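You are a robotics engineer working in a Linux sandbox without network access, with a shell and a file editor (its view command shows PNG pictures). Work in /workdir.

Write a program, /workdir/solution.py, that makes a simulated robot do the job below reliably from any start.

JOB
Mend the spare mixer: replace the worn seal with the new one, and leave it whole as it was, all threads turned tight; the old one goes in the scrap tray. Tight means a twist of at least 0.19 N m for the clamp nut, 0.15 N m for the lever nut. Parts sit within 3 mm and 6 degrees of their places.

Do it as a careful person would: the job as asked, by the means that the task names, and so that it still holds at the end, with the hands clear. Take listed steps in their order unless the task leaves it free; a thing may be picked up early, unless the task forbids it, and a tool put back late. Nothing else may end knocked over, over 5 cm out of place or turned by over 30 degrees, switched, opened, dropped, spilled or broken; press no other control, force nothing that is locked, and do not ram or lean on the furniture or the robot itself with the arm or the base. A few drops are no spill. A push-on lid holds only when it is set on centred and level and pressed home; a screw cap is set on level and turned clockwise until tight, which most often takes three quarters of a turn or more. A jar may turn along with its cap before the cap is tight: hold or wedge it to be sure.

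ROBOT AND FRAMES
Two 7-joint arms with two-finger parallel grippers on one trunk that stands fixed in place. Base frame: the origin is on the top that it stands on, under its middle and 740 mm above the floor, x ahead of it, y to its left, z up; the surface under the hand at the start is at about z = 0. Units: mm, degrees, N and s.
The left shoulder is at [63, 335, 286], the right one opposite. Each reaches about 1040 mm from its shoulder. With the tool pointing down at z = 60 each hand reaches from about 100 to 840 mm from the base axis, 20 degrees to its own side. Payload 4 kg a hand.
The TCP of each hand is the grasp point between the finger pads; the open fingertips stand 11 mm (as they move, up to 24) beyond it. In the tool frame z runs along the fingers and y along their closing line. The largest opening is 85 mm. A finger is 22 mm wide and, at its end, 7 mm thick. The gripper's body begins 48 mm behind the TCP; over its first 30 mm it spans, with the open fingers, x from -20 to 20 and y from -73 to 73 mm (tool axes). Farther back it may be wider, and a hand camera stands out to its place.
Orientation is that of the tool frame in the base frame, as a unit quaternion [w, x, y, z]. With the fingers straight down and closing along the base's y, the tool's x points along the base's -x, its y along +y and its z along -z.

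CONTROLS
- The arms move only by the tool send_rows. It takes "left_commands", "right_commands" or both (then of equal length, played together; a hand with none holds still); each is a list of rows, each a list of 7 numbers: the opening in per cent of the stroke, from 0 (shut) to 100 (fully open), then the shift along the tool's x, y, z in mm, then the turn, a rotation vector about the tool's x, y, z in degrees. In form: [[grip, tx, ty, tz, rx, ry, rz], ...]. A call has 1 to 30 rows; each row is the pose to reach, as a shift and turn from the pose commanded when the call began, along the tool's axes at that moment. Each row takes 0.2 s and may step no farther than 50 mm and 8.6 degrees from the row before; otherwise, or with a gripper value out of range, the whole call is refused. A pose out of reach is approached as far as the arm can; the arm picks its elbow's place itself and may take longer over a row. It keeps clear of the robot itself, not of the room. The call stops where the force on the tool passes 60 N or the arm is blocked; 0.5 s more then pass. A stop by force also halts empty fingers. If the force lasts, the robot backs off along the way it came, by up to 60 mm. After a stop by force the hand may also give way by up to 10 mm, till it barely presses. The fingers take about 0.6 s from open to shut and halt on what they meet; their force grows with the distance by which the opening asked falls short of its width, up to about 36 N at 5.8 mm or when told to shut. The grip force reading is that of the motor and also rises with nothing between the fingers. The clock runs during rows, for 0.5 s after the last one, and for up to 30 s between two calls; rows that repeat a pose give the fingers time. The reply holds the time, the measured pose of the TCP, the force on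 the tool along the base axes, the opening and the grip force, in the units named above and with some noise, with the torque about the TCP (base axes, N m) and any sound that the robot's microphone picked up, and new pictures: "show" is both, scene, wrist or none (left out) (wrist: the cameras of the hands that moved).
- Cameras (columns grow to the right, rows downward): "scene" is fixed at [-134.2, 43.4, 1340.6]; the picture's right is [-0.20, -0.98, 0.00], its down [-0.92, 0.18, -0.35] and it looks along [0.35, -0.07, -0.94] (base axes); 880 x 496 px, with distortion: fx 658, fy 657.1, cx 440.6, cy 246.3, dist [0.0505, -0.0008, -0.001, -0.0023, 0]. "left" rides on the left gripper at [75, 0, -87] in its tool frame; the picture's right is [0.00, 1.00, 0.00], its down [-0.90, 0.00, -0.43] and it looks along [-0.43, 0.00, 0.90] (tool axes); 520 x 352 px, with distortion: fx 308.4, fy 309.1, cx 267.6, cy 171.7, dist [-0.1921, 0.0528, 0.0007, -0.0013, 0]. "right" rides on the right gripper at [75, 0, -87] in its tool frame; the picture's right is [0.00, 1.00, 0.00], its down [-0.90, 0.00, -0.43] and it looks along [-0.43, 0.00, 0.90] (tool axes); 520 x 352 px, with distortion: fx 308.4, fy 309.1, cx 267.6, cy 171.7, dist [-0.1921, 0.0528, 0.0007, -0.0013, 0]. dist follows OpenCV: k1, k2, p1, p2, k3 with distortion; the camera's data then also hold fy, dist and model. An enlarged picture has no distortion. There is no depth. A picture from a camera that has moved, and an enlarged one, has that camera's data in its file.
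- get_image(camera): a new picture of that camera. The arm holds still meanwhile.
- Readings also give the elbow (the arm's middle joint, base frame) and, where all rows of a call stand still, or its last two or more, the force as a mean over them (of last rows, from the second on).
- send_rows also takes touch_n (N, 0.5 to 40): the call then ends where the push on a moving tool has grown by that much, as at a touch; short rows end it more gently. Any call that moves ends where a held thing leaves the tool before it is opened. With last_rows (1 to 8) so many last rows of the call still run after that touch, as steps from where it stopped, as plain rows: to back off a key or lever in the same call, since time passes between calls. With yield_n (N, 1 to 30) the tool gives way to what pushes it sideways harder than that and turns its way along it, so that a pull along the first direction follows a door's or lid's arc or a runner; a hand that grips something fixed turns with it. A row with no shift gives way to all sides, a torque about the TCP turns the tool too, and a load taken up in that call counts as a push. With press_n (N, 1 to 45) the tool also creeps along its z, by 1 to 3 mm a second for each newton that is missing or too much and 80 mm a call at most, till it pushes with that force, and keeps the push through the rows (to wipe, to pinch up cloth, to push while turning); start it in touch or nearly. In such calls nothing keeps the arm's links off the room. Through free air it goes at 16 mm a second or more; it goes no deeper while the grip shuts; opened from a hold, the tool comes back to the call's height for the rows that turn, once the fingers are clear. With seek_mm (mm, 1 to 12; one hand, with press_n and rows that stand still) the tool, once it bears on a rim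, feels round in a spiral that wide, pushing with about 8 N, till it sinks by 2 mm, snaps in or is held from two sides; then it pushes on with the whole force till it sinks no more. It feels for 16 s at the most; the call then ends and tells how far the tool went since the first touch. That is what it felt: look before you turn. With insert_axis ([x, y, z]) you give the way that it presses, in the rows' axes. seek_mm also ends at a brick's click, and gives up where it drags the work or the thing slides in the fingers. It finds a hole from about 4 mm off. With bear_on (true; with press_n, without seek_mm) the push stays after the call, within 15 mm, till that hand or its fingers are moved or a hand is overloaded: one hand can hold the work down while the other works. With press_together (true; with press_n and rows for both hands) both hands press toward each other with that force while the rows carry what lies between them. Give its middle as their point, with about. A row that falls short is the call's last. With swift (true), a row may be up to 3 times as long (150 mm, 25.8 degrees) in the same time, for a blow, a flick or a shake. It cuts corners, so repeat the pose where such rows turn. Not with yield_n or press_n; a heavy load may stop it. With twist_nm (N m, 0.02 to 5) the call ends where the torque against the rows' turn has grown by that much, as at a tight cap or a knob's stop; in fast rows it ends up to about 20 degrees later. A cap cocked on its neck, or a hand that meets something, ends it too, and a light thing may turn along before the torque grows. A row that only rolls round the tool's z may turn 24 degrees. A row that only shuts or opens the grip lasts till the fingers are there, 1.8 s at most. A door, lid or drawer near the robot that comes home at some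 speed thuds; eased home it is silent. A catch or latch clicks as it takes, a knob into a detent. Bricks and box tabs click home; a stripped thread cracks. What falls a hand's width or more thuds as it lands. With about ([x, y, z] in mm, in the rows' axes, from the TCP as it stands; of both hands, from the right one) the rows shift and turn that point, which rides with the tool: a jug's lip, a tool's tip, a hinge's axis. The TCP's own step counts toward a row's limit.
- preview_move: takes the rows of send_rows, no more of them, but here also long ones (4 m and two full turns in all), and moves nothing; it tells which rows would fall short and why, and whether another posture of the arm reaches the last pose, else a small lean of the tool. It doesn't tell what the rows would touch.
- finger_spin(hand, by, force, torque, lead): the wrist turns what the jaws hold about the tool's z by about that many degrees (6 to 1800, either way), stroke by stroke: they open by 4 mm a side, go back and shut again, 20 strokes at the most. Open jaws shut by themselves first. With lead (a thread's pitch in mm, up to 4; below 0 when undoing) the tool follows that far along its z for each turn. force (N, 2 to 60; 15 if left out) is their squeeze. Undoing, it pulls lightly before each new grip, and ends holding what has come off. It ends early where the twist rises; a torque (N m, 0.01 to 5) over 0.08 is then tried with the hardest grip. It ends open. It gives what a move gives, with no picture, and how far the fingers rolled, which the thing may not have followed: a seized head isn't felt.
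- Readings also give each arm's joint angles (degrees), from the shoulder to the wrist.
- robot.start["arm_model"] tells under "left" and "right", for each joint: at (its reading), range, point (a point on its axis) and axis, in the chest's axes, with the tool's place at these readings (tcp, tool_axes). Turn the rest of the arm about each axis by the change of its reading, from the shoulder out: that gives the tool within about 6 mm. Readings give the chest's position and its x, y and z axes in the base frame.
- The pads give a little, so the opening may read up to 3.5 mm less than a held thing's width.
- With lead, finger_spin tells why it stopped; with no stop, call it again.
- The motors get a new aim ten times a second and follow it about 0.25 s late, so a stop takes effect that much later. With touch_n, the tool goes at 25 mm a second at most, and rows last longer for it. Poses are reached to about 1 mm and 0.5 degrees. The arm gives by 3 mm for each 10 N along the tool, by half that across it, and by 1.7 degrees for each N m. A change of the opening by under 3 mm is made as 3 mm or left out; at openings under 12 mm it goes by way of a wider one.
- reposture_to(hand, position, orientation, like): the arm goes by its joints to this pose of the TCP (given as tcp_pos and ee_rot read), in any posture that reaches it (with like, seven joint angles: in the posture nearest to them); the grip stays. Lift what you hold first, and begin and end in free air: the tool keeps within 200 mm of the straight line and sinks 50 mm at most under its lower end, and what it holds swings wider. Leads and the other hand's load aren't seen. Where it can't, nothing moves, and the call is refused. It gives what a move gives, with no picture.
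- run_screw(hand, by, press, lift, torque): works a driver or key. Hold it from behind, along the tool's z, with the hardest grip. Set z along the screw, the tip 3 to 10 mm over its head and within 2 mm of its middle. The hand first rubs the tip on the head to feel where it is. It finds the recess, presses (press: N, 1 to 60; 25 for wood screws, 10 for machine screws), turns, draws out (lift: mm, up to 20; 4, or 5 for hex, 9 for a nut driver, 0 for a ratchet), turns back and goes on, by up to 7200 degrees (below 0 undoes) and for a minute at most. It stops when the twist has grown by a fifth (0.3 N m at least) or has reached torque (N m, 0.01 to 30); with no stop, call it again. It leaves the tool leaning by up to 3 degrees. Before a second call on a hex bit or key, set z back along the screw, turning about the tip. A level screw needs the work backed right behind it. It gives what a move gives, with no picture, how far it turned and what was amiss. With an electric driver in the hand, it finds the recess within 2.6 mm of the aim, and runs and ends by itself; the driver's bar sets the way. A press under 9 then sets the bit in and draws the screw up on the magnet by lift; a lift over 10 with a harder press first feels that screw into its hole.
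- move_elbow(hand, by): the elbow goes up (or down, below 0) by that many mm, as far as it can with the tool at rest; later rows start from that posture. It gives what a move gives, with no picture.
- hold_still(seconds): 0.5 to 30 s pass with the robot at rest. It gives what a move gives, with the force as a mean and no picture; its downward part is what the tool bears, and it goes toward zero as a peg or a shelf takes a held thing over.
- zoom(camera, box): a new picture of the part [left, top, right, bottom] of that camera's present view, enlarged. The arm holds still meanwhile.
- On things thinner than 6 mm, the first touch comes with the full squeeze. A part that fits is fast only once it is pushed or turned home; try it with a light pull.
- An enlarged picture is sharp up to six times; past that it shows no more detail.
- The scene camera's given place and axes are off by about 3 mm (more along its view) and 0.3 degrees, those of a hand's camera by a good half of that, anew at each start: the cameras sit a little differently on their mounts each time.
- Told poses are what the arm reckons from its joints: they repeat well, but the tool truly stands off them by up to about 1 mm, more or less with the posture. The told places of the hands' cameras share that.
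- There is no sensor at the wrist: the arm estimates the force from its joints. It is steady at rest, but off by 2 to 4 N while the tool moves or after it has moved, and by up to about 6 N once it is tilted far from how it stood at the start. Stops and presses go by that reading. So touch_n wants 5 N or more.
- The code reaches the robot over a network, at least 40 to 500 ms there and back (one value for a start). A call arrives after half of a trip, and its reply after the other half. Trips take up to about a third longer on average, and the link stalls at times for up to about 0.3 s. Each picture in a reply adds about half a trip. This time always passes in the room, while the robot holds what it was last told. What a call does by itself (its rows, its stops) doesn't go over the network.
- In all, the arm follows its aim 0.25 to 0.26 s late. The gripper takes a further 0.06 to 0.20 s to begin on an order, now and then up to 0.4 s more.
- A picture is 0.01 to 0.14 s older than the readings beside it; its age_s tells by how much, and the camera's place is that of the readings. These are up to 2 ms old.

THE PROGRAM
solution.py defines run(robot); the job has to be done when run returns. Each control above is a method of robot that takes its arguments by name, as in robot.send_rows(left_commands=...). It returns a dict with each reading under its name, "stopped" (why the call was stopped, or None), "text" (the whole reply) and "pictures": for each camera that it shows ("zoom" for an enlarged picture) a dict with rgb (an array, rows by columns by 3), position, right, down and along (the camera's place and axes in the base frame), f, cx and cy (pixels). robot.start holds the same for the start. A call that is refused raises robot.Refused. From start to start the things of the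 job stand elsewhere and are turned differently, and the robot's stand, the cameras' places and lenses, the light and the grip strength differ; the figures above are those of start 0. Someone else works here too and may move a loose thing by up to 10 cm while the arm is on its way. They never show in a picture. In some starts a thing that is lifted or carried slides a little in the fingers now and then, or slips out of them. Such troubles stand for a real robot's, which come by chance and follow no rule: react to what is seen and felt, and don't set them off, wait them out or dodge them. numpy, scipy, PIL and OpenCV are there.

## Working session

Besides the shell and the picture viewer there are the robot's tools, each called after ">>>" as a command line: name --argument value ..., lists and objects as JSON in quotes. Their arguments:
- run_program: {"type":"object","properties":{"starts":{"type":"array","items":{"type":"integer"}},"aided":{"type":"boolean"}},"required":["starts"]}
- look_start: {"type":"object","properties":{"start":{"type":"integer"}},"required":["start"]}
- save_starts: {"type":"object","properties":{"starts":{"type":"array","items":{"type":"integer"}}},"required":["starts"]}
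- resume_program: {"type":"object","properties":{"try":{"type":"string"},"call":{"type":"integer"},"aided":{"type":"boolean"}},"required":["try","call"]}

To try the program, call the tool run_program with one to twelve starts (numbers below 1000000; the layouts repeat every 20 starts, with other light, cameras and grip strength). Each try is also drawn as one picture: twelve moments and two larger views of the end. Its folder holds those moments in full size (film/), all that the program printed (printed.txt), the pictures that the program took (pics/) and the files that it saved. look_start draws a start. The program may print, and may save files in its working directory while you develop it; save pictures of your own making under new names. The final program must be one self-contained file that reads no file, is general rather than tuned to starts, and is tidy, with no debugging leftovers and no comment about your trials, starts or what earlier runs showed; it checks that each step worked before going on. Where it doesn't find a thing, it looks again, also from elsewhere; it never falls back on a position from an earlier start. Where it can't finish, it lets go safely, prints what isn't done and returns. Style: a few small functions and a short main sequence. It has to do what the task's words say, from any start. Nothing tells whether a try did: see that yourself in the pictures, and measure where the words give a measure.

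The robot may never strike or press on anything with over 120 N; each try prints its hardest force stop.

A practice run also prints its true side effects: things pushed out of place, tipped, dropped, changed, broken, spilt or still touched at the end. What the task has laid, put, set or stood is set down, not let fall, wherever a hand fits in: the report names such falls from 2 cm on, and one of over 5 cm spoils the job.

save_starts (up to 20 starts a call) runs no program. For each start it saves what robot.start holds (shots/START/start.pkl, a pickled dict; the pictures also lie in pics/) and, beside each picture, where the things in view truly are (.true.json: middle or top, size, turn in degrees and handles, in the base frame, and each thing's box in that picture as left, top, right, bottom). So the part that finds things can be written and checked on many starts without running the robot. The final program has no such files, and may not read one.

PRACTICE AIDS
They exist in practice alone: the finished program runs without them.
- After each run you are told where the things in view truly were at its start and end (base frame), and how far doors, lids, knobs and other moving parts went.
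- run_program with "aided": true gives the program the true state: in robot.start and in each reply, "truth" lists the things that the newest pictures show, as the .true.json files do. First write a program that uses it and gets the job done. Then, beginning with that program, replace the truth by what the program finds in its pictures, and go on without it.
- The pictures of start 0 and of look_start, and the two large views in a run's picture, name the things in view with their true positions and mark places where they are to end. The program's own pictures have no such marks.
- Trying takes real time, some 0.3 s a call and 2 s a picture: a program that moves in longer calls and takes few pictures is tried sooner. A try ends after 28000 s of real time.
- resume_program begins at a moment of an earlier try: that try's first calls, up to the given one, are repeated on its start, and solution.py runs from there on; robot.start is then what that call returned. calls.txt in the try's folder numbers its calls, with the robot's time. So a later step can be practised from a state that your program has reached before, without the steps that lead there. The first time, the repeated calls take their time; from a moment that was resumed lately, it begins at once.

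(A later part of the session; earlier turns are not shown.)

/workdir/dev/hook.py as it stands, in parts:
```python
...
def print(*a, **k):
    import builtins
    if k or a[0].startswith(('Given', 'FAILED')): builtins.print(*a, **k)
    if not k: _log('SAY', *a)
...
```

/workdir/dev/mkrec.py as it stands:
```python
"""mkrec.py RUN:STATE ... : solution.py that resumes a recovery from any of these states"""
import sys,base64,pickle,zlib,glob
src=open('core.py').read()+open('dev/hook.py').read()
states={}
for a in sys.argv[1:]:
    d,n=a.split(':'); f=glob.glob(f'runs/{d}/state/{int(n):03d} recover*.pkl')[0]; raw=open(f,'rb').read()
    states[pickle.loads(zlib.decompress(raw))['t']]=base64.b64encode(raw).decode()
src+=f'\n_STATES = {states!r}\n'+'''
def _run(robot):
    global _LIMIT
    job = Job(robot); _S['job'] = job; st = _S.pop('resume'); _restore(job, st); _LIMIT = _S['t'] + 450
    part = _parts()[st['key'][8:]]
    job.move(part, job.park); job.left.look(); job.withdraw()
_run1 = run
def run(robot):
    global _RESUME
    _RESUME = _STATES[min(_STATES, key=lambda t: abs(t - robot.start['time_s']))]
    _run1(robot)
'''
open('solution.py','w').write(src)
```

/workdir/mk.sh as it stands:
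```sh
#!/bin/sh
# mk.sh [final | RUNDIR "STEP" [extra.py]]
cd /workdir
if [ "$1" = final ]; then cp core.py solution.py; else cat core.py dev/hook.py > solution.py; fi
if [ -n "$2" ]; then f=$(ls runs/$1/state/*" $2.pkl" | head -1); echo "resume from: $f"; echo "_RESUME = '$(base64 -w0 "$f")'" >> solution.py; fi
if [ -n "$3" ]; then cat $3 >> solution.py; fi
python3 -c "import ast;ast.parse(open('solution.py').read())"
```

```bash
cd /workdir; grep -E "^==|SAY|FAILED|END|STOP" runs/042_start367/log.txt | cut -c1-200; grep "FIND.*sight_on_table" runs/042_start367/log.txt | cut -c1-170 | head -40
```

```text
== move cover park t=265.4 call=111
== recover cover t=265.4 call=111
== sight_on_mixer cover t=265.4 call=111
== sight_on_table cover t=274.7 call=117
== sight_on_table cover t=331.9 call=127
== erect cover cover t=342.9 call=133
== pick cover t=342.9 call=133
== park cover t=385.1 call=143
[147] t=398.6 set_down l {'touch_n': 7} p=[440.9, 319.9, 25.8] F=[-0.3, 0.4, 0.7] Mz=0.05 w=54.3 gf=31.5 j=[10, 37, 12, 119, -18, 25, -73] STOP stopped in row 20 (left hand): the force on the tool cha
[148] t=399.8 set_down l {'touch_n': 7} p=[440.8, 319.8, 25.8] F=[-0.8, 0.8, 1.1] Mz=-0.02 w=54.3 gf=31.5 j=[10, 37, 12, 119, -18, 25, -73] STOP stopped in row 2 (left hand): the force on the tool cha
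== tip cover t=401.2 call=149
[153] t=414.5 tip l {'touch_n': 12} p=[440.5, 321.1, 44.4] F=[0.6, 1.1, 0.0] Mz=-0.01 w=54.8 gf=31.5 j=[-25, 44, -1, 113, -43, 47, -29] STOP stopped in row 3 (left hand): the force on the tool changed
[154] t=415.8 tip l {'touch_n': 12} p=[441.6, 321.0, 44.1] F=[0.4, 0.6, -0.3] Mz=0.01 w=54.8 gf=31.8 j=[-24, 44, -1, 112, -42, 48, -29] STOP stopped in row 2 (left hand): the force on the tool changed
== sight_on_table cover t=417.2 call=155
== erect cover cover t=432.2 call=162
== pick cover t=432.2 call=162
== park cover t=477.9 call=172
[176] t=490.8 set_down l {'touch_n': 7} p=[440.2, 319.5, 40.4] F=[-0.9, 1.9, 0.8] Mz=0.06 w=54.8 gf=31.6 j=[25, 38, 33, 119, -38, 33, -54] STOP stopped in row 20 (left hand): the force on the tool cha
[177] t=491.9 set_down l {'touch_n': 7} p=[440.5, 319.3, 40.4] F=[-0.2, 1.8, 0.8] Mz=0.03 w=54.8 gf=31.6 j=[25, 38, 33, 119, -38, 33, -54] STOP stopped in row 2 (left hand): the force on the tool chan
== tip cover t=493.3 call=178
[182] t=505.7 tip l {'touch_n': 12} p=[440.2, 320.1, 27.8] F=[-2.1, -2.4, 0.9] Mz=-0.28 w=54.8 gf=31.4 j=[69, 75, 58, 103, -13, 50, -106] STOP stopped in row 3 (left hand): the force on the tool chang
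[183] t=507.0 tip l {'touch_n': 12} p=[440.4, 319.9, 27.9] F=[-2.1, -1.7, 1.0] Mz=-0.29 w=54.8 gf=32.1 j=[69, 75, 58, 103, -13, 50, -106] STOP stopped in row 2 (left hand): the force on the tool chang
== tip cover t=508.4 call=184
[188] t=523.0 tip l {'touch_n': 12} p=[440.9, 334.1, 41.9] F=[-0.7, -2.4, 1.0] Mz=-0.06 w=54.8 gf=31.8 j=[65, 69, 53, 105, -3, 48, -113] STOP stopped in row 3 (left hand): the force on the tool change
[189] t=524.4 tip l {'touch_n': 12} p=[440.5, 334.2, 41.8] F=[-2.3, -1.5, 0.2] Mz=-0.22 w=54.8 gf=31.3 j=[65, 69, 53, 105, -3, 48, -113] STOP stopped in row 2 (left hand): the force on the tool change
== sight_on_table cover t=525.4 call=190
== pick cover t=541.1 call=197
== park cover t=572.8 call=207
[212] t=587.8 set_down l {'touch_n': 7} p=[439.9, 9.0, 59.5] F=[-0.1, 2.3, 0.3] Mz=0.05 w=54.8 gf=31.4 j=[29, 43, -17, 94, 17, 44, -14] STOP stopped in row 20 (left hand): the force on the tool change
[213] t=589.1 set_down l {'touch_n': 7} p=[440.3, 9.5, 59.5] F=[0.6, 0.1, 1.0] Mz=0.02 w=54.8 gf=31.5 j=[28, 43, -17, 94, 16, 44, -14] STOP stopped in row 2 (left hand): the force on the tool changed 
END 594.4 {'lever nut': array([360. ,  20. ,   0.5, 352. ,   0. ]), 'lever': array([300.1,  38. ,   0. , 129. ,   0. ]), 'cover': array([441.,   9.,   0., 119.,   0.]), 'clamp nut': array([ 379., -120
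  FIND 123 sight_on_table cover [0.17, 0.15, 0.14] [395.4 -78.9   2.5  -0.    2.9   0.7] err=[-248.6 -460.9    9.5] 0.0 tilt=90.0 1.1s
  FIND 123 sight_on_table cover/1 [0.41, 0.32, 0.31] [390.9 -92.5   6.9   1.1  -2.2   2.9] err=[-253.1 -474.5   13.9] 29.1 tilt=90.0 6.7s
  FIND 123 sight_on_table cover/2 [0.2, 0.19, 0.19] [394.6 -74.3   1.5  -0.   -0.1   2.4] err=[-249.4 -456.3    8.5] 0.0 tilt=90.0 2.3s
  FIND 123 sight_on_table cover [0.18, 0.15, 0.15] [393.1 -97.9  29.7   0.    1.9   1.2] err=[-250.9 -479.9   36.7] 0.0 tilt=90.0 1.1s
  FIND 123 sight_on_table cover/1 [0.48, 0.47, 0.41] [391.1 -92.1  10.6   0.2  -0.9   3. ] err=[-252.9 -474.1   17.6] 28.2 tilt=90.0 10.0s
  FIND 123 sight_on_table cover/2 [0.2, 0.2, 0.18] [396.1 -68.4  12.3  -0.    1.1   2. ] err=[-247.9 -450.4   19.3] 0.0 tilt=90.0 2.8s
  FIND 123 sight_on_table cover [0.19, 0.19, 0.18] [393.3 -99.1  31.1   0.    0.9   1.4] err=[-250.7 -481.1   38.1] 0.0 tilt=90.0 1.6s
  FIND 123 sight_on_table cover/1 [0.52, 0.51, 0.51] [386.9 -96.8  11.4   0.3 -10.7   7.8] err=[-257.1 -478.8   18.4] 28.3 tilt=90.0 12.3s
  FIND 133 sight_on_table cover [0.17, 0.17, 0.15] [637.3 392.5   4.1  -0.    0.2   0.9] err=[-6.7 10.5 11.1] 0.0 tilt=90.0 1.1s
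  FIND 133 sight_on_table cover/1 [0.74, 0.74, 0.74] [651.  379.3   3.4 -27.9   0.5  -1.5] err=[ 7.  -2.7 10.4] 0.1 tilt=90.0 6.9s
  FIND 133 sight_on_table cover/2 [0.27, 0.25, 0.23] [638.  400.8   1.3   0.   -3.   -0.8] err=[-6.  18.8  8.3] 0.0 tilt=90.0 2.8s
  FIND 133 sight_on_table cover/1 [0.74, 0.74, 0.74] [649.  375.5   3.8 -28.2  -7.4   2.6] err=[ 5.  -6.5 10.8] -0.2 tilt=90.0 13.8s
  FIND 162 sight_on_table cover [0.55, 0.54, 0.54] [443.1 323.9   1.1  -0.    0.9   0. ] err=[1.1 1.9 1.1] 0.0 tilt=180.0 1.2s
  FIND 162 sight_on_table cover/1 [0.24, 0.24, 0.24] [ 442.7  325.4    2.8 -169.1    2.1    2.3] err=[0.7 3.4 2.8] -99.1 tilt=180.0 6.9s
  FIND 162 sight_on_table cover/2 [0.73, 0.73, 0.73] [442.1 321.1   3.7  -0.   -0.3  -0.3] err=[ 0.1 -0.9  3.7] 0.0 tilt=180.0 2.4s
  FIND 162 sight_on_table cover/2 [0.73, 0.73, 0.73] [442.1 321.2   3.6   0.   -0.3  -0.3] err=[ 0.1 -0.8  3.6] 0.0 tilt=180.0 18.8s
  FIND 197 sight_on_table cover [0.77, 0.76, 0.76] [440.2 332.9   3.2  -0.    0.5   1.6] err=[-0.8  0.9  3.2] 0.0 tilt=0.0 1.0s
  FIND 197 sight_on_table cover/1 [0.21, 0.2, 0.19] [453.  336.9   1.2  20.1   1.8  -2.9] err=[12.   4.9  1.2] -138.9 tilt=0.0 6.7s
  FIND 197 sight_on_table cover/2 [0.53, 0.53, 0.52] [441.9 328.7   5.   -0.   -2.9   0.5] err=[ 0.9 -3.3  5. ] 0.0 tilt=0.0 2.5s
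  FIND 197 sight_on_table cover [0.77, 0.77, 0.76] [440.2 332.9   3.3  -0.    0.5   1.6] err=[-0.8  0.9  3.3] 0.0 tilt=0.0 7.4s
```

>>> resume_program --try "041_start366" --call 335 --aided true

```text
start 366: the program ran to its end; ended at 1136 s after 77 calls; force stops 0; side effects: mixer cover was dropped, not set down; mixer cartridge was dropped, not set down; mixer lever was dropped, not set down; picture: runs/043_start366/film.png
truly, at the start (base frame, mm): new seal middle [302.0, 83.0, 22.0], turned -97.0 degrees; mixer lever middle [296.0, -70.0, 162.0], turned -90.0 degrees; chrome cover middle [329.0, -70.0, 111.0], turned -90.0 degrees; lever nut middle [329.0, -70.0, 174.0], turned -90.0 degrees; scrap tray top [413.0, 168.0, 4.0], turned -94.0 degrees; spare mixer leaflet middle [597.0, -98.0, 133.0], turned -90.0 degrees; scrap tray middle [413.0, 168.0, 13.0], turned -94.0 degrees; glass lid middle [359.0, -240.0, 7.0], turned -90.0 degrees; yellow plum jar middle [339.0, -330.0, 35.0], turned -90.0 degrees; glass lid middle [429.0, -330.0, 7.0], turned -90.0 degrees; seal stand middle [302.0, 83.0, 9.0], turned 83.0 degrees; glass lid middle [269.0, -245.0, 7.0], turned -90.0 degrees; cherry jar middle [249.0, -335.0, 35.0], turned -90.0 degrees; yellow plum jar middle [334.0, -420.0, 35.0], turned -90.0 degrees; glass lid middle [424.0, -425.0, 7.0], turned -90.0 degrees; cherry jar middle [244.0, -425.0, 35.0], turned -90.0 degrees
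truly, at the end (base frame, mm): new seal middle [329.0, -70.0, 90.0], turned -91.0 degrees; mixer cartridge middle [494.0, 420.0, 42.0], turned 156.0 degrees; thrust ring middle [544.0, 360.0, 4.0], turned -93.0 degrees; mixer lever middle [470.0, 265.0, 15.0], turned -100.0 degrees; clamp nut middle [453.0, 329.0, 32.0], turned 30.0 degrees; chrome cover middle [242.0, 18.0, 35.0], turned -106.0 degrees; lever nut middle [391.0, 60.0, 8.0], turned -1.0 degrees; worn seal middle [422.0, 168.0, 8.0], turned -38.0 degrees; scrap tray top [410.0, 168.0, 4.0], turned -94.0 degrees; preserving rack middle [339.0, -590.0, 15.0], turned -90.0 degrees; cherry jar middle [244.0, -425.0, 35.0], turned -90.0 degrees; yellow plum jar middle [334.0, -420.0, 35.0], turned -90.0 degrees; scrap tray middle [410.0, 168.0, 13.0], turned -94.0 degrees; preserving leaflet middle [596.0, -590.0, 133.0], turned -90.0 degrees; glass lid middle [424.0, -425.0, 7.0], turned -90.0 degrees
```

```bash
cd /workdir && grep -E "^==|SAY|FAILED" runs/043_start366/log.txt | cut -c1-160
./mk.sh final; cmp core.py solution.py
```

```text
== move cartridge park t=906.6 call=335
== recover cartridge t=906.6 call=335
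== sight_on_table cartridge t=906.6 call=335
== erect cartridge cartridge t=916.5 call=341
== pick cartridge t=916.5 call=341
== park cartridge t=966.1 call=352
== sight_on_table cartridge t=982.7 call=358
== erect cartridge cartridge t=994.0 call=364
== pick cartridge t=994.0 call=364
== park cartridge t=1033.8 call=374
== tip cartridge t=1049.1 call=380
== sight_on_table cartridge t=1064.4 call=386
== pick cartridge t=1080.0 call=393
== park cartridge t=1116.6 call=403
```

>>> run_program --starts '[380,381,382,383,384,385,386,387,388,389]' --aided false

```text
start 380: the program ran to its end; ended at 1309 s after 516 calls; force stops 0; side effects: none; picture: runs/044_start380/film.png
truly, at the start (base frame, mm): new seal middle [215.0, 46.0, 22.0], turned -119.0 degrees; mixer lever middle [246.0, -120.0, 162.0], turned -90.0 degrees; chrome cover middle [279.0, -120.0, 111.0], turned -90.0 degrees; lever nut middle [279.0, -120.0, 174.0], turned -90.0 degrees; scrap tray top [349.0, 111.0, 4.0], turned -105.0 degrees; scrap tray middle [349.0, 111.0, 13.0], turned -105.0 degrees; spare mixer leaflet middle [538.0, -109.0, 133.0], turned -91.0 degrees; seal stand middle [215.0, 46.0, 9.0], turned 61.0 degrees; yellow plum jar middle [289.0, -380.0, 35.0], turned -90.0 degrees; glass lid middle [309.0, -290.0, 7.0], turned -90.0 degrees; glass lid middle [219.0, -295.0, 7.0], turned -90.0 degrees; cherry jar middle [199.0, -385.0, 35.0], turned -90.0 degrees; glass lid middle [379.0, -380.0, 7.0], turned -90.0 degrees
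truly, at the end (base frame, mm): mixer cartridge middle [279.0, -120.0, 135.0], turned 88.0 degrees; mixer lever middle [246.0, -118.0, 162.0], turned -91.0 degrees; chrome cover middle [279.0, -120.0, 111.0], turned 90.0 degrees; lever nut middle [279.0, -120.0, 174.0], turned 112.0 degrees; worn seal middle [354.0, 110.0, 8.0], turned -39.0 degrees; scrap tray top [349.0, 111.0, 4.0], turned -105.0 degrees; spare mixer leaflet middle [538.0, -109.0, 133.0], turned -91.0 degrees; glass lid middle [306.0, -293.0, 7.0], turned -92.0 degrees; seal stand middle [216.0, 48.0, 9.0], turned 61.0 degrees; glass lid middle [219.0, -295.0, 7.0], turned -90.0 degrees; preserving rack middle [289.0, -640.0, 15.0], turned -90.0 degrees; yellow plum jar middle [284.0, -470.0, 35.0], turned -90.0 degrees; preserving leaflet middle [546.0, -640.0, 133.0], turned -90.0 degrees; yellow plum jar middle [289.0, -380.0, 35.0], turned -90.0 degrees; cherry jar middle [194.0, -475.0, 35.0], turned -90.0 degrees; scrap tray middle [349.0, 111.0, 13.0], turned -105.0 degrees
cartridge: it slipped out of the fingers

start 381: the program ran to its end; ended at 883 s after 429 calls; force stops 0; side effects: none; picture: runs/044_start381/film.png
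truly, at the start (base frame, mm): new seal middle [146.0, 138.0, 22.0], turned -58.0 degrees; mixer lever middle [246.0, -20.0, 162.0], turned -90.0 degrees; chrome cover middle [279.0, -20.0, 111.0], turned -90.0 degrees; lever nut middle [279.0, -20.0, 174.0], turned -90.0 degrees; scrap tray top [363.0, 148.0, 4.0], turned -79.0 degrees; spare mixer leaflet middle [550.0, -24.0, 133.0], turned -90.0 degrees; glass lid middle [309.0, -190.0, 7.0], turned -90.0 degrees; glass lid middle [379.0, -280.0, 7.0], turned -90.0 degrees; yellow plum jar middle [289.0, -280.0, 35.0], turned -90.0 degrees; glass lid middle [219.0, -195.0, 7.0], turned -90.0 degrees; glass lid middle [374.0, -375.0, 7.0], turned -90.0 degrees; yellow plum jar middle [284.0, -370.0, 35.0], turned -90.0 degrees; cherry jar middle [199.0, -285.0, 35.0], turned -90.0 degrees; scrap tray middle [363.0, 148.0, 13.0], turned -79.0 degrees
truly, at the end (base frame, mm): mixer lever middle [246.0, -20.0, 162.0], turned -90.0 degrees; chrome cover middle [279.0, -20.0, 111.0], turned -90.0 degrees; lever nut middle [278.0, -20.0, 174.0], turned 124.0 degrees; worn seal middle [366.0, 149.0, 8.0], turned -20.0 degrees; scrap tray top [363.0, 148.0, 4.0], turned -79.0 degrees; spare mixer leaflet middle [550.0, -24.0, 133.0], turned -90.0 degrees; glass lid middle [309.0, -190.0, 7.0], turned -90.0 degrees; glass lid middle [219.0, -195.0, 7.0], turned -90.0 degrees; scrap tray middle [363.0, 148.0, 13.0], turned -79.0 degrees; seal stand middle [146.0, 137.0, 9.0], turned 122.0 degrees; preserving rack middle [289.0, -540.0, 15.0], turned -90.0 degrees; yellow plum jar middle [289.0, -280.0, 35.0], turned -90.0 degrees; preserving leaflet middle [546.0, -540.0, 133.0], turned -90.0 degrees; cherry jar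 middle [199.0, -285.0, 35.0], turned -90.0 degrees; glass lid middle [379.0, -280.0, 7.0], turned -90.0 degrees; yellow plum jar middle [284.0, -370.0, 35.0], turned -90.0 degrees
clamp nut: the fingers did not get the clamp nut

start 382: the program ran to its end; ended at 929 s after 433 calls; force stops 0; side effects: none; picture: runs/044_start382/film.png
truly, at the start (base frame, mm): new seal middle [217.0, 153.0, 22.0], turned -83.0 degrees; mixer lever middle [296.0, -20.0, 162.0], turned -90.0 degrees; chrome cover middle [329.0, -20.0, 111.0], turned -90.0 degrees; lever nut middle [329.0, -20.0, 174.0], turned -90.0 degrees; scrap tray top [393.0, 211.0, 4.0], turned -68.0 degrees; scrap tray middle [393.0, 211.0, 13.0], turned -68.0 degrees; seal stand middle [217.0, 153.0, 9.0], turned 97.0 degrees; spare mixer leaflet middle [585.0, 7.0, 133.0], turned -89.0 degrees; glass lid middle [359.0, -190.0, 7.0], turned -90.0 degrees; yellow plum jar middle [339.0, -280.0, 35.0], turned -90.0 degrees; glass lid middle [269.0, -195.0, 7.0], turned -90.0 degrees; cherry jar middle [249.0, -285.0, 35.0], turned -90.0 degrees; glass lid middle [429.0, -280.0, 7.0], turned -90.0 degrees
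truly, at the end (base frame, mm): mixer lever middle [296.0, -19.0, 162.0], turned -91.0 degrees; chrome cover middle [329.0, -20.0, 111.0], turned -91.0 degrees; lever nut middle [329.0, -20.0, 174.0], turned 108.0 degrees; worn seal middle [396.0, 210.0, 8.0], turned -11.0 degrees; scrap tray top [393.0, 211.0, 4.0], turned -68.0 degrees; spare mixer leaflet middle [585.0, 7.0, 133.0], turned -89.0 degrees; glass lid middle [359.0, -190.0, 7.0], turned -90.0 degrees; seal stand middle [217.0, 153.0, 9.0], turned 97.0 degrees; preserving rack middle [339.0, -540.0, 15.0], turned -90.0 degrees; yellow plum jar middle [339.0, -280.0, 35.0], turned -90.0 degrees; scrap tray middle [393.0, 211.0, 13.0], turned -68.0 degrees; cherry jar middle [249.0, -285.0, 35.0], turned -90.0 degrees; glass lid middle [429.0, -280.0, 7.0], turned -90.0 degrees; preserving leaflet middle [596.0, -540.0, 133.0], turned -90.0 degrees; cherry jar middle [244.0, -375.0, 35.0], turned -90.0 degrees; yellow plum jar middle [334.0, -370.0, 35.0], turned -90.0 degrees
clamp nut: the fingers did not get the clamp nut

start 383: the program ran to its end; ended at 905 s after 407 calls; force stops 0; side effects: none; picture: runs/044_start383/film.png
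truly, at the start (base frame, mm): new seal middle [156.0, 6.0, 22.0], turned -71.0 degrees; mixer lever middle [246.0, -120.0, 162.0], turned -90.0 degrees; chrome cover middle [279.0, -120.0, 111.0], turned -90.0 degrees; lever nut middle [279.0, -120.0, 174.0], turned -90.0 degrees; scrap tray top [345.0, 117.0, 4.0], turned -87.0 degrees; spare mixer leaflet middle [540.0, -127.0, 133.0], turned -88.0 degrees; glass lid middle [309.0, -290.0, 7.0], turned -90.0 degrees; scrap tray middle [345.0, 117.0, 13.0], turned -87.0 degrees; yellow plum jar middle [289.0, -380.0, 35.0], turned -90.0 degrees; glass lid middle [219.0, -295.0, 7.0], turned -90.0 degrees; cherry jar middle [199.0, -385.0, 35.0], turned -90.0 degrees; glass lid middle [379.0, -380.0, 7.0], turned -90.0 degrees
truly, at the end (base frame, mm): mixer cartridge middle [278.0, -120.0, 135.0], turned -90.0 degrees; mixer lever middle [245.0, -121.0, 162.0], turned -90.0 degrees; chrome cover middle [279.0, -120.0, 111.0], turned -90.0 degrees; lever nut middle [278.0, -120.0, 174.0], turned 110.0 degrees; worn seal middle [351.0, 117.0, 8.0], turned -23.0 degrees; scrap tray top [345.0, 117.0, 4.0], turned -87.0 degrees; spare mixer leaflet middle [540.0, -127.0, 133.0], turned -88.0 degrees; glass lid middle [309.0, -290.0, 7.0], turned -90.0 degrees; glass lid middle [219.0, -295.0, 7.0], turned -90.0 degrees; seal stand middle [156.0, 5.0, 9.0], turned 109.0 degrees; preserving rack middle [289.0, -640.0, 15.0], turned -90.0 degrees; yellow plum jar middle [284.0, -470.0, 35.0], turned -90.0 degrees; preserving leaflet middle [546.0, -640.0, 133.0], turned -90.0 degrees; yellow plum jar middle [289.0, -380.0, 35.0], turned -90.0 degrees; cherry jar middle [194.0, -475.0, 35.0], turned -90.0 degrees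; cherry jar middle [199.0, -385.0, 35.0], turned -90.0 degrees

start 384: the program ran to its end; ended at 934 s after 405 calls; force stops 0; side effects: none; picture: runs/044_start384/film.png
truly, at the start (base frame, mm): new seal middle [122.0, -16.0, 22.0], turned -109.0 degrees; mixer lever middle [246.0, -120.0, 162.0], turned -90.0 degrees; chrome cover middle [279.0, -120.0, 111.0], turned -90.0 degrees; lever nut middle [279.0, -120.0, 174.0], turned -90.0 degrees; scrap tray top [348.0, 2.0, 4.0], turned -11.0 degrees; spare mixer leaflet middle [536.0, -22.0, 133.0], turned -91.0 degrees; yellow plum jar middle [289.0, -380.0, 35.0], turned -90.0 degrees; glass lid middle [309.0, -290.0, 7.0], turned -90.0 degrees; scrap tray middle [348.0, 2.0, 13.0], turned -11.0 degrees; glass lid middle [219.0, -295.0, 7.0], turned -90.0 degrees; cherry jar middle [199.0, -385.0, 35.0], turned -90.0 degrees; glass lid middle [379.0, -380.0, 7.0], turned -90.0 degrees; yellow plum jar middle [284.0, -470.0, 35.0], turned -90.0 degrees
truly, at the end (base frame, mm): mixer lever middle [246.0, -119.0, 162.0], turned -90.0 degrees; chrome cover middle [279.0, -120.0, 111.0], turned -86.0 degrees; lever nut middle [279.0, -119.0, 174.0], turned 110.0 degrees; worn seal middle [349.0, -1.0, 8.0], turned -126.0 degrees; scrap tray top [348.0, 2.0, 4.0], turned -11.0 degrees; scrap tray middle [348.0, 2.0, 13.0], turned -11.0 degrees; glass lid middle [309.0, -290.0, 7.0], turned -90.0 degrees; spare mixer leaflet middle [536.0, -22.0, 133.0], turned -91.0 degrees; glass lid middle [219.0, -295.0, 7.0], turned -90.0 degrees; seal stand middle [123.0, -15.0, 9.0], turned 71.0 degrees; preserving rack middle [289.0, -640.0, 15.0], turned -90.0 degrees; yellow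 plum jar middle [284.0, -470.0, 35.0], turned -90.0 degrees; preserving leaflet middle [546.0, -640.0, 133.0], turned -90.0 degrees; yellow plum jar middle [289.0, -380.0, 35.0], turned -90.0 degrees; cherry jar middle [194.0, -475.0, 35.0], turned -90.0 degrees; cherry jar middle [199.0, -385.0, 35.0], turned -90.0 degrees

start 385: the program ran to its end; ended at 827 s after 393 calls; force stops 0; side effects: none; picture: runs/044_start385/film.png
truly, at the start (base frame, mm): new seal middle [329.0, 37.0, 22.0], turned -53.0 degrees; mixer lever middle [346.0, -120.0, 162.0], turned -90.0 degrees; chrome cover middle [379.0, -120.0, 111.0], turned -90.0 degrees; lever nut middle [379.0, -120.0, 174.0], turned -90.0 degrees; scrap tray top [466.0, 68.0, 4.0], turned -120.0 degrees; seal stand middle [329.0, 37.0, 9.0], turned 127.0 degrees; scrap tray middle [466.0, 68.0, 13.0], turned -120.0 degrees; glass lid middle [319.0, -295.0, 7.0], turned -90.0 degrees; cherry jar middle [299.0, -385.0, 35.0], turned -90.0 degrees; glass lid middle [409.0, -290.0, 7.0], turned -90.0 degrees; yellow plum jar middle [389.0, -380.0, 35.0], turned -90.0 degrees; spare mixer leaflet middle [653.0, -137.0, 133.0], turned -90.0 degrees; cherry jar middle [294.0, -475.0, 35.0], turned -90.0 degrees
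truly, at the end (base frame, mm): mixer lever middle [346.0, -119.0, 162.0], turned -90.0 degrees; chrome cover middle [379.0, -120.0, 111.0], turned -91.0 degrees; lever nut middle [380.0, -119.0, 174.0], turned 117.0 degrees; worn seal middle [472.0, 67.0, 8.0], turned -61.0 degrees; scrap tray top [466.0, 68.0, 4.0], turned -120.0 degrees; seal stand middle [330.0, 37.0, 9.0], turned 127.0 degrees; glass lid middle [409.0, -290.0, 7.0], turned -90.0 degrees; spare mixer leaflet middle [653.0, -137.0, 133.0], turned -90.0 degrees; glass lid middle [319.0, -295.0, 7.0], turned -90.0 degrees; cherry jar middle [294.0, -475.0, 35.0], turned -90.0 degrees; scrap tray middle [466.0, 68.0, 13.0], turned -120.0 degrees; preserving rack middle [389.0, -640.0, 15.0], turned -90.0 degrees; yellow plum jar middle [389.0, -380.0, 35.0], turned -90.0 degrees; yellow plum jar middle [384.0, -470.0, 35.0], turned -90.0 degrees; cherry jar middle [299.0, -385.0, 35.0], turned -90.0 degrees; glass lid middle [479.0, -380.0, 7.0], turned -90.0 degrees

start 386: the program ran to its end; ended at 916 s after 401 calls; force stops 0; side effects: none; picture: runs/044_start386/film.png
truly, at the start (base frame, mm): new seal middle [302.0, 83.0, 22.0], turned -97.0 degrees; mixer lever middle [296.0, -70.0, 162.0], turned -90.0 degrees; chrome cover middle [329.0, -70.0, 111.0], turned -90.0 degrees; lever nut middle [329.0, -70.0, 174.0], turned -90.0 degrees; scrap tray top [413.0, 168.0, 4.0], turned -94.0 degrees; seal stand middle [302.0, 83.0, 9.0], turned 83.0 degrees; scrap tray middle [413.0, 168.0, 13.0], turned -94.0 degrees; spare mixer leaflet middle [597.0, -98.0, 133.0], turned -90.0 degrees; glass lid middle [359.0, -240.0, 7.0], turned -90.0 degrees; yellow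 plum jar middle [339.0, -330.0, 35.0], turned -90.0 degrees; glass lid middle [269.0, -245.0, 7.0], turned -90.0 degrees
truly, at the end (base frame, mm): mixer cartridge middle [329.0, -69.0, 135.0], turned -91.0 degrees; mixer lever middle [296.0, -68.0, 162.0], turned -91.0 degrees; chrome cover middle [329.0, -70.0, 111.0], turned -90.0 degrees; lever nut middle [329.0, -69.0, 174.0], turned 121.0 degrees; worn seal middle [417.0, 168.0, 8.0], turned -35.0 degrees; scrap tray top [413.0, 168.0, 4.0], turned -94.0 degrees; seal stand middle [302.0, 83.0, 9.0], turned 83.0 degrees; spare mixer leaflet middle [597.0, -98.0, 133.0], turned -90.0 degrees; glass lid middle [359.0, -240.0, 7.0], turned -90.0 degrees; glass lid middle [269.0, -245.0, 7.0], turned -90.0 degrees; preserving rack middle [339.0, -590.0, 15.0], turned -90.0 degrees; yellow plum jar middle [339.0, -330.0, 35.0], turned -90.0 degrees; cherry jar middle [249.0, -335.0, 35.0], turned -90.0 degrees; yellow plum jar middle [334.0, -420.0, 35.0], turned -90.0 degrees; cherry jar middle [244.0, -425.0, 35.0], turned -90.0 degrees; scrap tray middle [413.0, 168.0, 13.0], turned -94.0 degrees

start 387: the program ran to its end; ended at 997 s after 411 calls; force stops 0; side effects: none; picture: runs/044_start387/film.png
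truly, at the start (base frame, mm): new seal middle [228.0, -45.0, 22.0], turned -91.0 degrees; mixer lever middle [346.0, -120.0, 162.0], turned -90.0 degrees; chrome cover middle [379.0, -120.0, 111.0], turned -90.0 degrees; lever nut middle [379.0, -120.0, 174.0], turned -90.0 degrees; scrap tray top [440.0, 127.0, 4.0], turned -95.0 degrees; scrap tray middle [440.0, 127.0, 13.0], turned -95.0 degrees; seal stand middle [228.0, -45.0, 9.0], turned 89.0 degrees; spare mixer leaflet middle [649.0, -62.0, 133.0], turned -89.0 degrees
truly, at the end (base frame, mm): mixer cartridge middle [379.0, -119.0, 135.0], turned -91.0 degrees; mixer lever middle [346.0, -119.0, 162.0], turned -91.0 degrees; chrome cover middle [379.0, -120.0, 111.0], turned -90.0 degrees; lever nut middle [379.0, -119.0, 174.0], turned 116.0 degrees; worn seal middle [442.0, 127.0, 8.0], turned -39.0 degrees; scrap tray top [440.0, 127.0, 4.0], turned -95.0 degrees; glass lid middle [409.0, -290.0, 7.0], turned -90.0 degrees; seal stand middle [228.0, -45.0, 9.0], turned 89.0 degrees; spare mixer leaflet middle [649.0, -62.0, 133.0], turned -89.0 degrees; glass lid middle [319.0, -295.0, 7.0], turned -90.0 degrees; cherry jar middle [294.0, -475.0, 35.0], turned -90.0 degrees; preserving rack middle [389.0, -640.0, 15.0], turned -90.0 degrees; yellow plum jar middle [384.0, -470.0, 35.0], turned -90.0 degrees; yellow plum jar middle [389.0, -380.0, 35.0], turned -90.0 degrees; cherry jar middle [299.0, -385.0, 35.0], turned -90.0 degrees; scrap tray middle [440.0, 127.0, 13.0], turned -95.0 degrees

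start 388: the program ran to its end; ended at 963 s after 399 calls; force stops 0; side effects: none; picture: runs/044_start388/film.png
truly, at the start (base frame, mm): new seal middle [166.0, 47.0, 22.0], turned -108.0 degrees; mixer lever middle [196.0, -120.0, 162.0], turned -90.0 degrees; chrome cover middle [229.0, -120.0, 111.0], turned -90.0 degrees; lever nut middle [229.0, -120.0, 174.0], turned -90.0 degrees; scrap tray top [297.0, 126.0, 4.0], turned -97.0 degrees; spare mixer leaflet middle [493.0, -100.0, 133.0], turned -88.0 degrees; yellow plum jar middle [239.0, -380.0, 35.0], turned -90.0 degrees; glass lid middle [259.0, -290.0, 7.0], turned -90.0 degrees; glass lid middle [329.0, -380.0, 7.0], turned -90.0 degrees; scrap tray middle [297.0, 126.0, 13.0], turned -97.0 degrees; glass lid middle [169.0, -295.0, 7.0], turned -90.0 degrees; yellow plum jar middle [234.0, -470.0, 35.0], turned -90.0 degrees; glass lid middle [324.0, -475.0, 7.0], turned -90.0 degrees; cherry jar middle [149.0, -385.0, 35.0], turned -90.0 degrees; seal stand middle [166.0, 47.0, 9.0], turned 72.0 degrees
truly, at the end (base frame, mm): mixer cartridge middle [230.0, -120.0, 135.0], turned -90.0 degrees; mixer lever middle [196.0, -120.0, 162.0], turned -90.0 degrees; chrome cover middle [229.0, -120.0, 111.0], turned -90.0 degrees; lever nut middle [229.0, -120.0, 174.0], turned 111.0 degrees; worn seal middle [300.0, 125.0, 8.0], turned -27.0 degrees; scrap tray top [297.0, 126.0, 4.0], turned -97.0 degrees; spare mixer leaflet middle [493.0, -100.0, 133.0], turned -88.0 degrees; preserving leaflet middle [496.0, -640.0, 133.0], turned -90.0 degrees; glass lid middle [259.0, -290.0, 7.0], turned -90.0 degrees; seal stand middle [166.0, 45.0, 9.0], turned 72.0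 degrees; glass lid middle [169.0, -295.0, 7.0], turned -90.0 degrees; preserving rack middle [239.0, -640.0, 15.0], turned -90.0 degrees; yellow plum jar middle [234.0, -470.0, 35.0], turned -90.0 degrees; yellow plum jar middle [239.0, -380.0, 35.0], turned -90.0 degrees; cherry jar middle [149.0, -385.0, 35.0], turned -90.0 degrees; glass lid middle [324.0, -475.0, 7.0], turned -90.0 degrees

start 389: the program ran to its end; ended at 1159 s after 478 calls; force stops 0; side effects: none; picture: runs/044_start389/film.png
truly, at the start (base frame, mm): new seal middle [306.0, 39.0, 22.0], turned -108.0 degrees; mixer lever middle [346.0, -120.0, 162.0], turned -90.0 degrees; chrome cover middle [379.0, -120.0, 111.0], turned -90.0 degrees; lever nut middle [379.0, -120.0, 174.0], turned -90.0 degrees; scrap tray top [448.0, 126.0, 4.0], turned -105.0 degrees; scrap tray middle [448.0, 126.0, 13.0], turned -105.0 degrees; seal stand middle [306.0, 39.0, 9.0], turned 72.0 degrees
truly, at the end (base frame, mm): mixer cartridge middle [378.0, -120.0, 135.0], turned -90.0 degrees; mixer lever middle [345.0, -119.0, 162.0], turned -90.0 degrees; chrome cover middle [379.0, -120.0, 111.0], turned -91.0 degrees; lever nut middle [378.0, -120.0, 174.0], turned 107.0 degrees; worn seal middle [449.0, 124.0, 8.0], turned -47.0 degrees; scrap tray top [449.0, 126.0, 4.0], turned -105.0 degrees; spare mixer leaflet middle [636.0, -147.0, 133.0], turned -88.0 degrees; glass lid middle [409.0, -290.0, 7.0], turned -90.0 degrees; seal stand middle [306.0, 39.0, 9.0], turned 72.0 degrees; glass lid middle [319.0, -295.0, 7.0], turned -90.0 degrees; cherry jar middle [294.0, -475.0, 35.0], turned -90.0 degrees; preserving rack middle [389.0, -640.0, 15.0], turned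 -90.0 degrees; yellow plum jar middle [384.0, -470.0, 35.0], turned -90.0 degrees; yellow plum jar middle [389.0, -380.0, 35.0], turned -90.0 degrees; cherry jar middle [299.0, -385.0, 35.0], turned -90.0 degrees; scrap tray middle [449.0, 126.0, 13.0], turned -105.0 degrees
lever: the lever is no longer there
lever: the fingers do not get down round the lever
lever: something is in the way of the lever
lever: the lever was not seen in the fingers
```

```bash
cd /workdir; cp core.py dev/core_044.py; ls runs/044_start381 runs/044_start381/pics | head -30; ls runs/044_start381/pics | wc -l; cat runs/044_start381/printed.txt; head -5 runs/044_start381/calls.txt
```

```text
runs/044_start381:
calls.txt
film
film.png
pics
printed.txt
solution.py

runs/044_start381/pics:
000_left.json
000_left.png
000_right.json
000_right.png
000_scene.json
000_scene.png
006_left.json
006_left.png
007_zoom.json
007_zoom.png
008_zoom.json
008_zoom.png
012_left.json
012_left.png
016_left.json
016_left.png
019_left.json
019_left.png
023_scene.json
023_scene.png
027_zoom.json
164
clamp nut: the fingers did not get the clamp nut
1 8.0 s reposture_to
2 16.0 s reposture_to
3 16.8 s send_rows
4 16.9 s get_image
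5 18.4 s zoom
```

View /workdir/runs/044_start389/film.png

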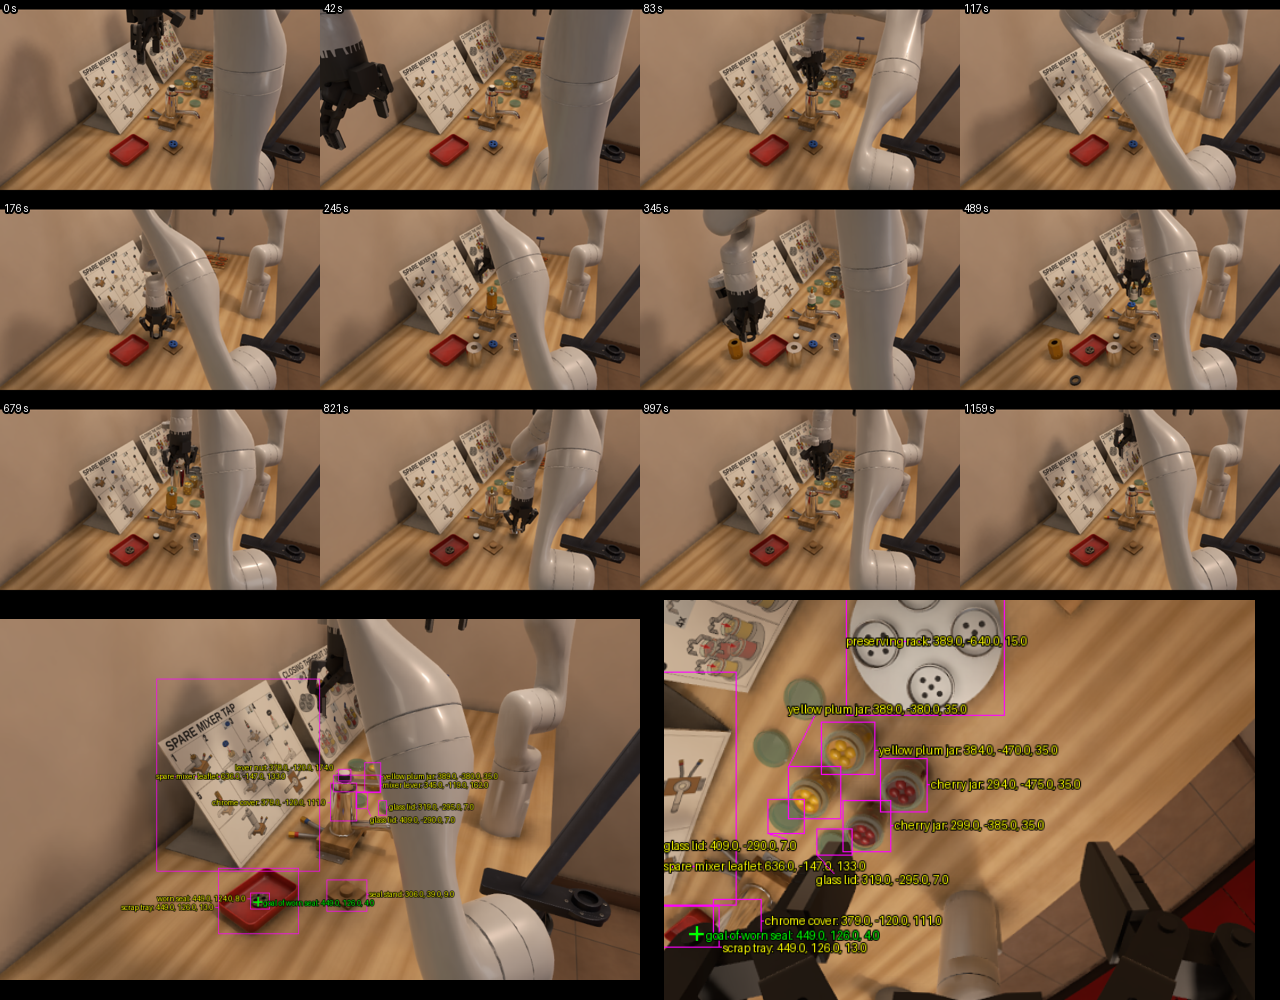

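```bash
cd /workdir && cat mont.py | head -30; awk '$2>760 && $2<1060 && ($4=="zoom"||$4=="get_image"){printf "%s(%s) ", $1,$2}' runs/044_start389/calls.txt; echo; ls runs/044_start389/pics/*.png | sed 's/.*\///' | tr '\n' ' '; echo; cat runs/044_start389/pics/000_left.json | head -c 600
```

```text
import sys
from PIL import Image, ImageDraw
def mont(files,out,cols=2,scale=1.0):
    ims=[Image.open(f).convert('RGB') for f in files]
    w=max(i.width for i in ims);h=max(i.height for i in ims)
    w=int(w*scale);h=int(h*scale)
    rows=(len(ims)+cols-1)//cols
    W=Image.new('RGB',(w*cols,h*rows))
    for k,(i,f) in enumerate(zip(ims,files)):
        i=i.resize((int(i.width*scale),int(i.height*scale)),Image.LANCZOS)
        d=ImageDraw.Draw(i); d.text((3,3),'/'.join(f.split('/')[-3::2]),fill=(255,255,0))
        W.paste(i,(w*(k%cols),h*(k//cols)))
    W.save(out)
if __name__=='__main__':
    mont(sys.argv[4:],sys.argv[1],int(sys.argv[2]),float(sys.argv[3]))
341(778.6) 342(780.4) 345(785.3) 358(816.1) 365(831.5) 367(834.6) 369(837.8) 371(870.8) 372(872.4) 375(876.7) 387(906.5) 389(909.6) 391(912.8) 393(946.1) 394(947.7) 397(951.5) 403(964.2) 405(966.0) 409(972.9) 413(978.7) 415(981.3) 416(982.3) 419(986.0) 425(997.3) 427(999.0) 431(1004.6) 
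000_left.png 000_right.png 000_scene.png 006_left.png 007_zoom.png 008_zoom.png 012_left.png 016_left.png 020_left.png 023_scene.png 027_zoom.png 029_zoom.png 032_zoom.png 034_zoom.png 038_zoom.png 078_zoom.png 087_zoom.png 097_zoom.png 106_zoom.png 115_zoom.png 125_zoom.png 151_zoom.png 160_zoom.png 169_zoom.png 178_zoom.png 186_zoom.png 195_zoom.png 202_left.png 206_zoom.png 213_left.png 215_left.png 216_zoom.png 219_left.png 220_zoom.png 223_zoom.png 229_zoom.png 231_zoom.png 235_zoom.png 241_zoom.png 243_left.png 244_zoom.png 247_zoom.png 254_zoom.png 256_zoom.png 263_zoom.png 265_left.png 266_zoom.png 269_zoom.png 276_zoom.png 278_zoom.png 285_zoom.png 287_left.png 288_zoom.png 292_zoom.png 298_zoom.png 300_zoom.png 337_zoom.png 339_left.png 340_zoom.png 343_zoom.png 350_zoom.png 352_zoom.png 363_zoom.png 365_left.png 366_zoom.png 369_zoom.png 373_left.png 374_zoom.png 381_zoom.png 383_zoom.png 385_zoom.png 388_left.png 389_zoom.png 392_zoom.png 405_zoom.png 413_zoom.png 415_zoom.png 417_zoom.png 420_left.png 421_zoom.png 424_zoom.png 436_zoom.png 438_zoom.png 440_zoom.png 443_left.png 444_zoom.png 447_zoom.png 453_zoom.png 455_zoom.png 459_zoom.png 463_zoom.png 465_left.png 466_zoom.png 469_zoom.png 476_zoom.png 478_zoom.png 482_zoom.png 528_zoom.png 530_zoom.png 
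{"position": [280.6, 118.0, 492.0], "right": [-0.0012, 1.0, -0.0012], "down": [0.9024, 0.0015, 0.4308], "along": [0.4308, -0.0005, -0.9024], "f": 308.4, "cx": 267.6, "cy": 171.7, "fy": 309.1, "dist": [-0.1921, 0.0528, 0.0007, -0.0013, 0], "model": "radial", "age_s": 0.051}
```

```bash
cd /workdir && P=runs/044_start389/pics; python3 mont.py /tmp/m.png 4 0.62 $P/365_left.png $P/366_zoom.png $P/369_zoom.png $P/373_left.png $P/374_zoom.png $P/381_zoom.png $P/383_zoom.png $P/385_zoom.png $P/388_left.png $P/389_zoom.png $P/392_zoom.png $P/405_zoom.png $P/413_zoom.png $P/415_zoom.png $P/417_zoom.png $P/420_left.png $P/421_zoom.png $P/424_zoom.png $P/436_zoom.png $P/438_zoom.png $P/440_zoom.png $P/443_left.png $P/444_zoom.png $P/447_zoom.png; python3 -c "
from PIL import Image; im=Image.open('/tmp/m.png'); print(im.size); im.thumbnail((1500,1500)); im.save('/tmp/m.png')"
```

```text
(1288, 1308)
```

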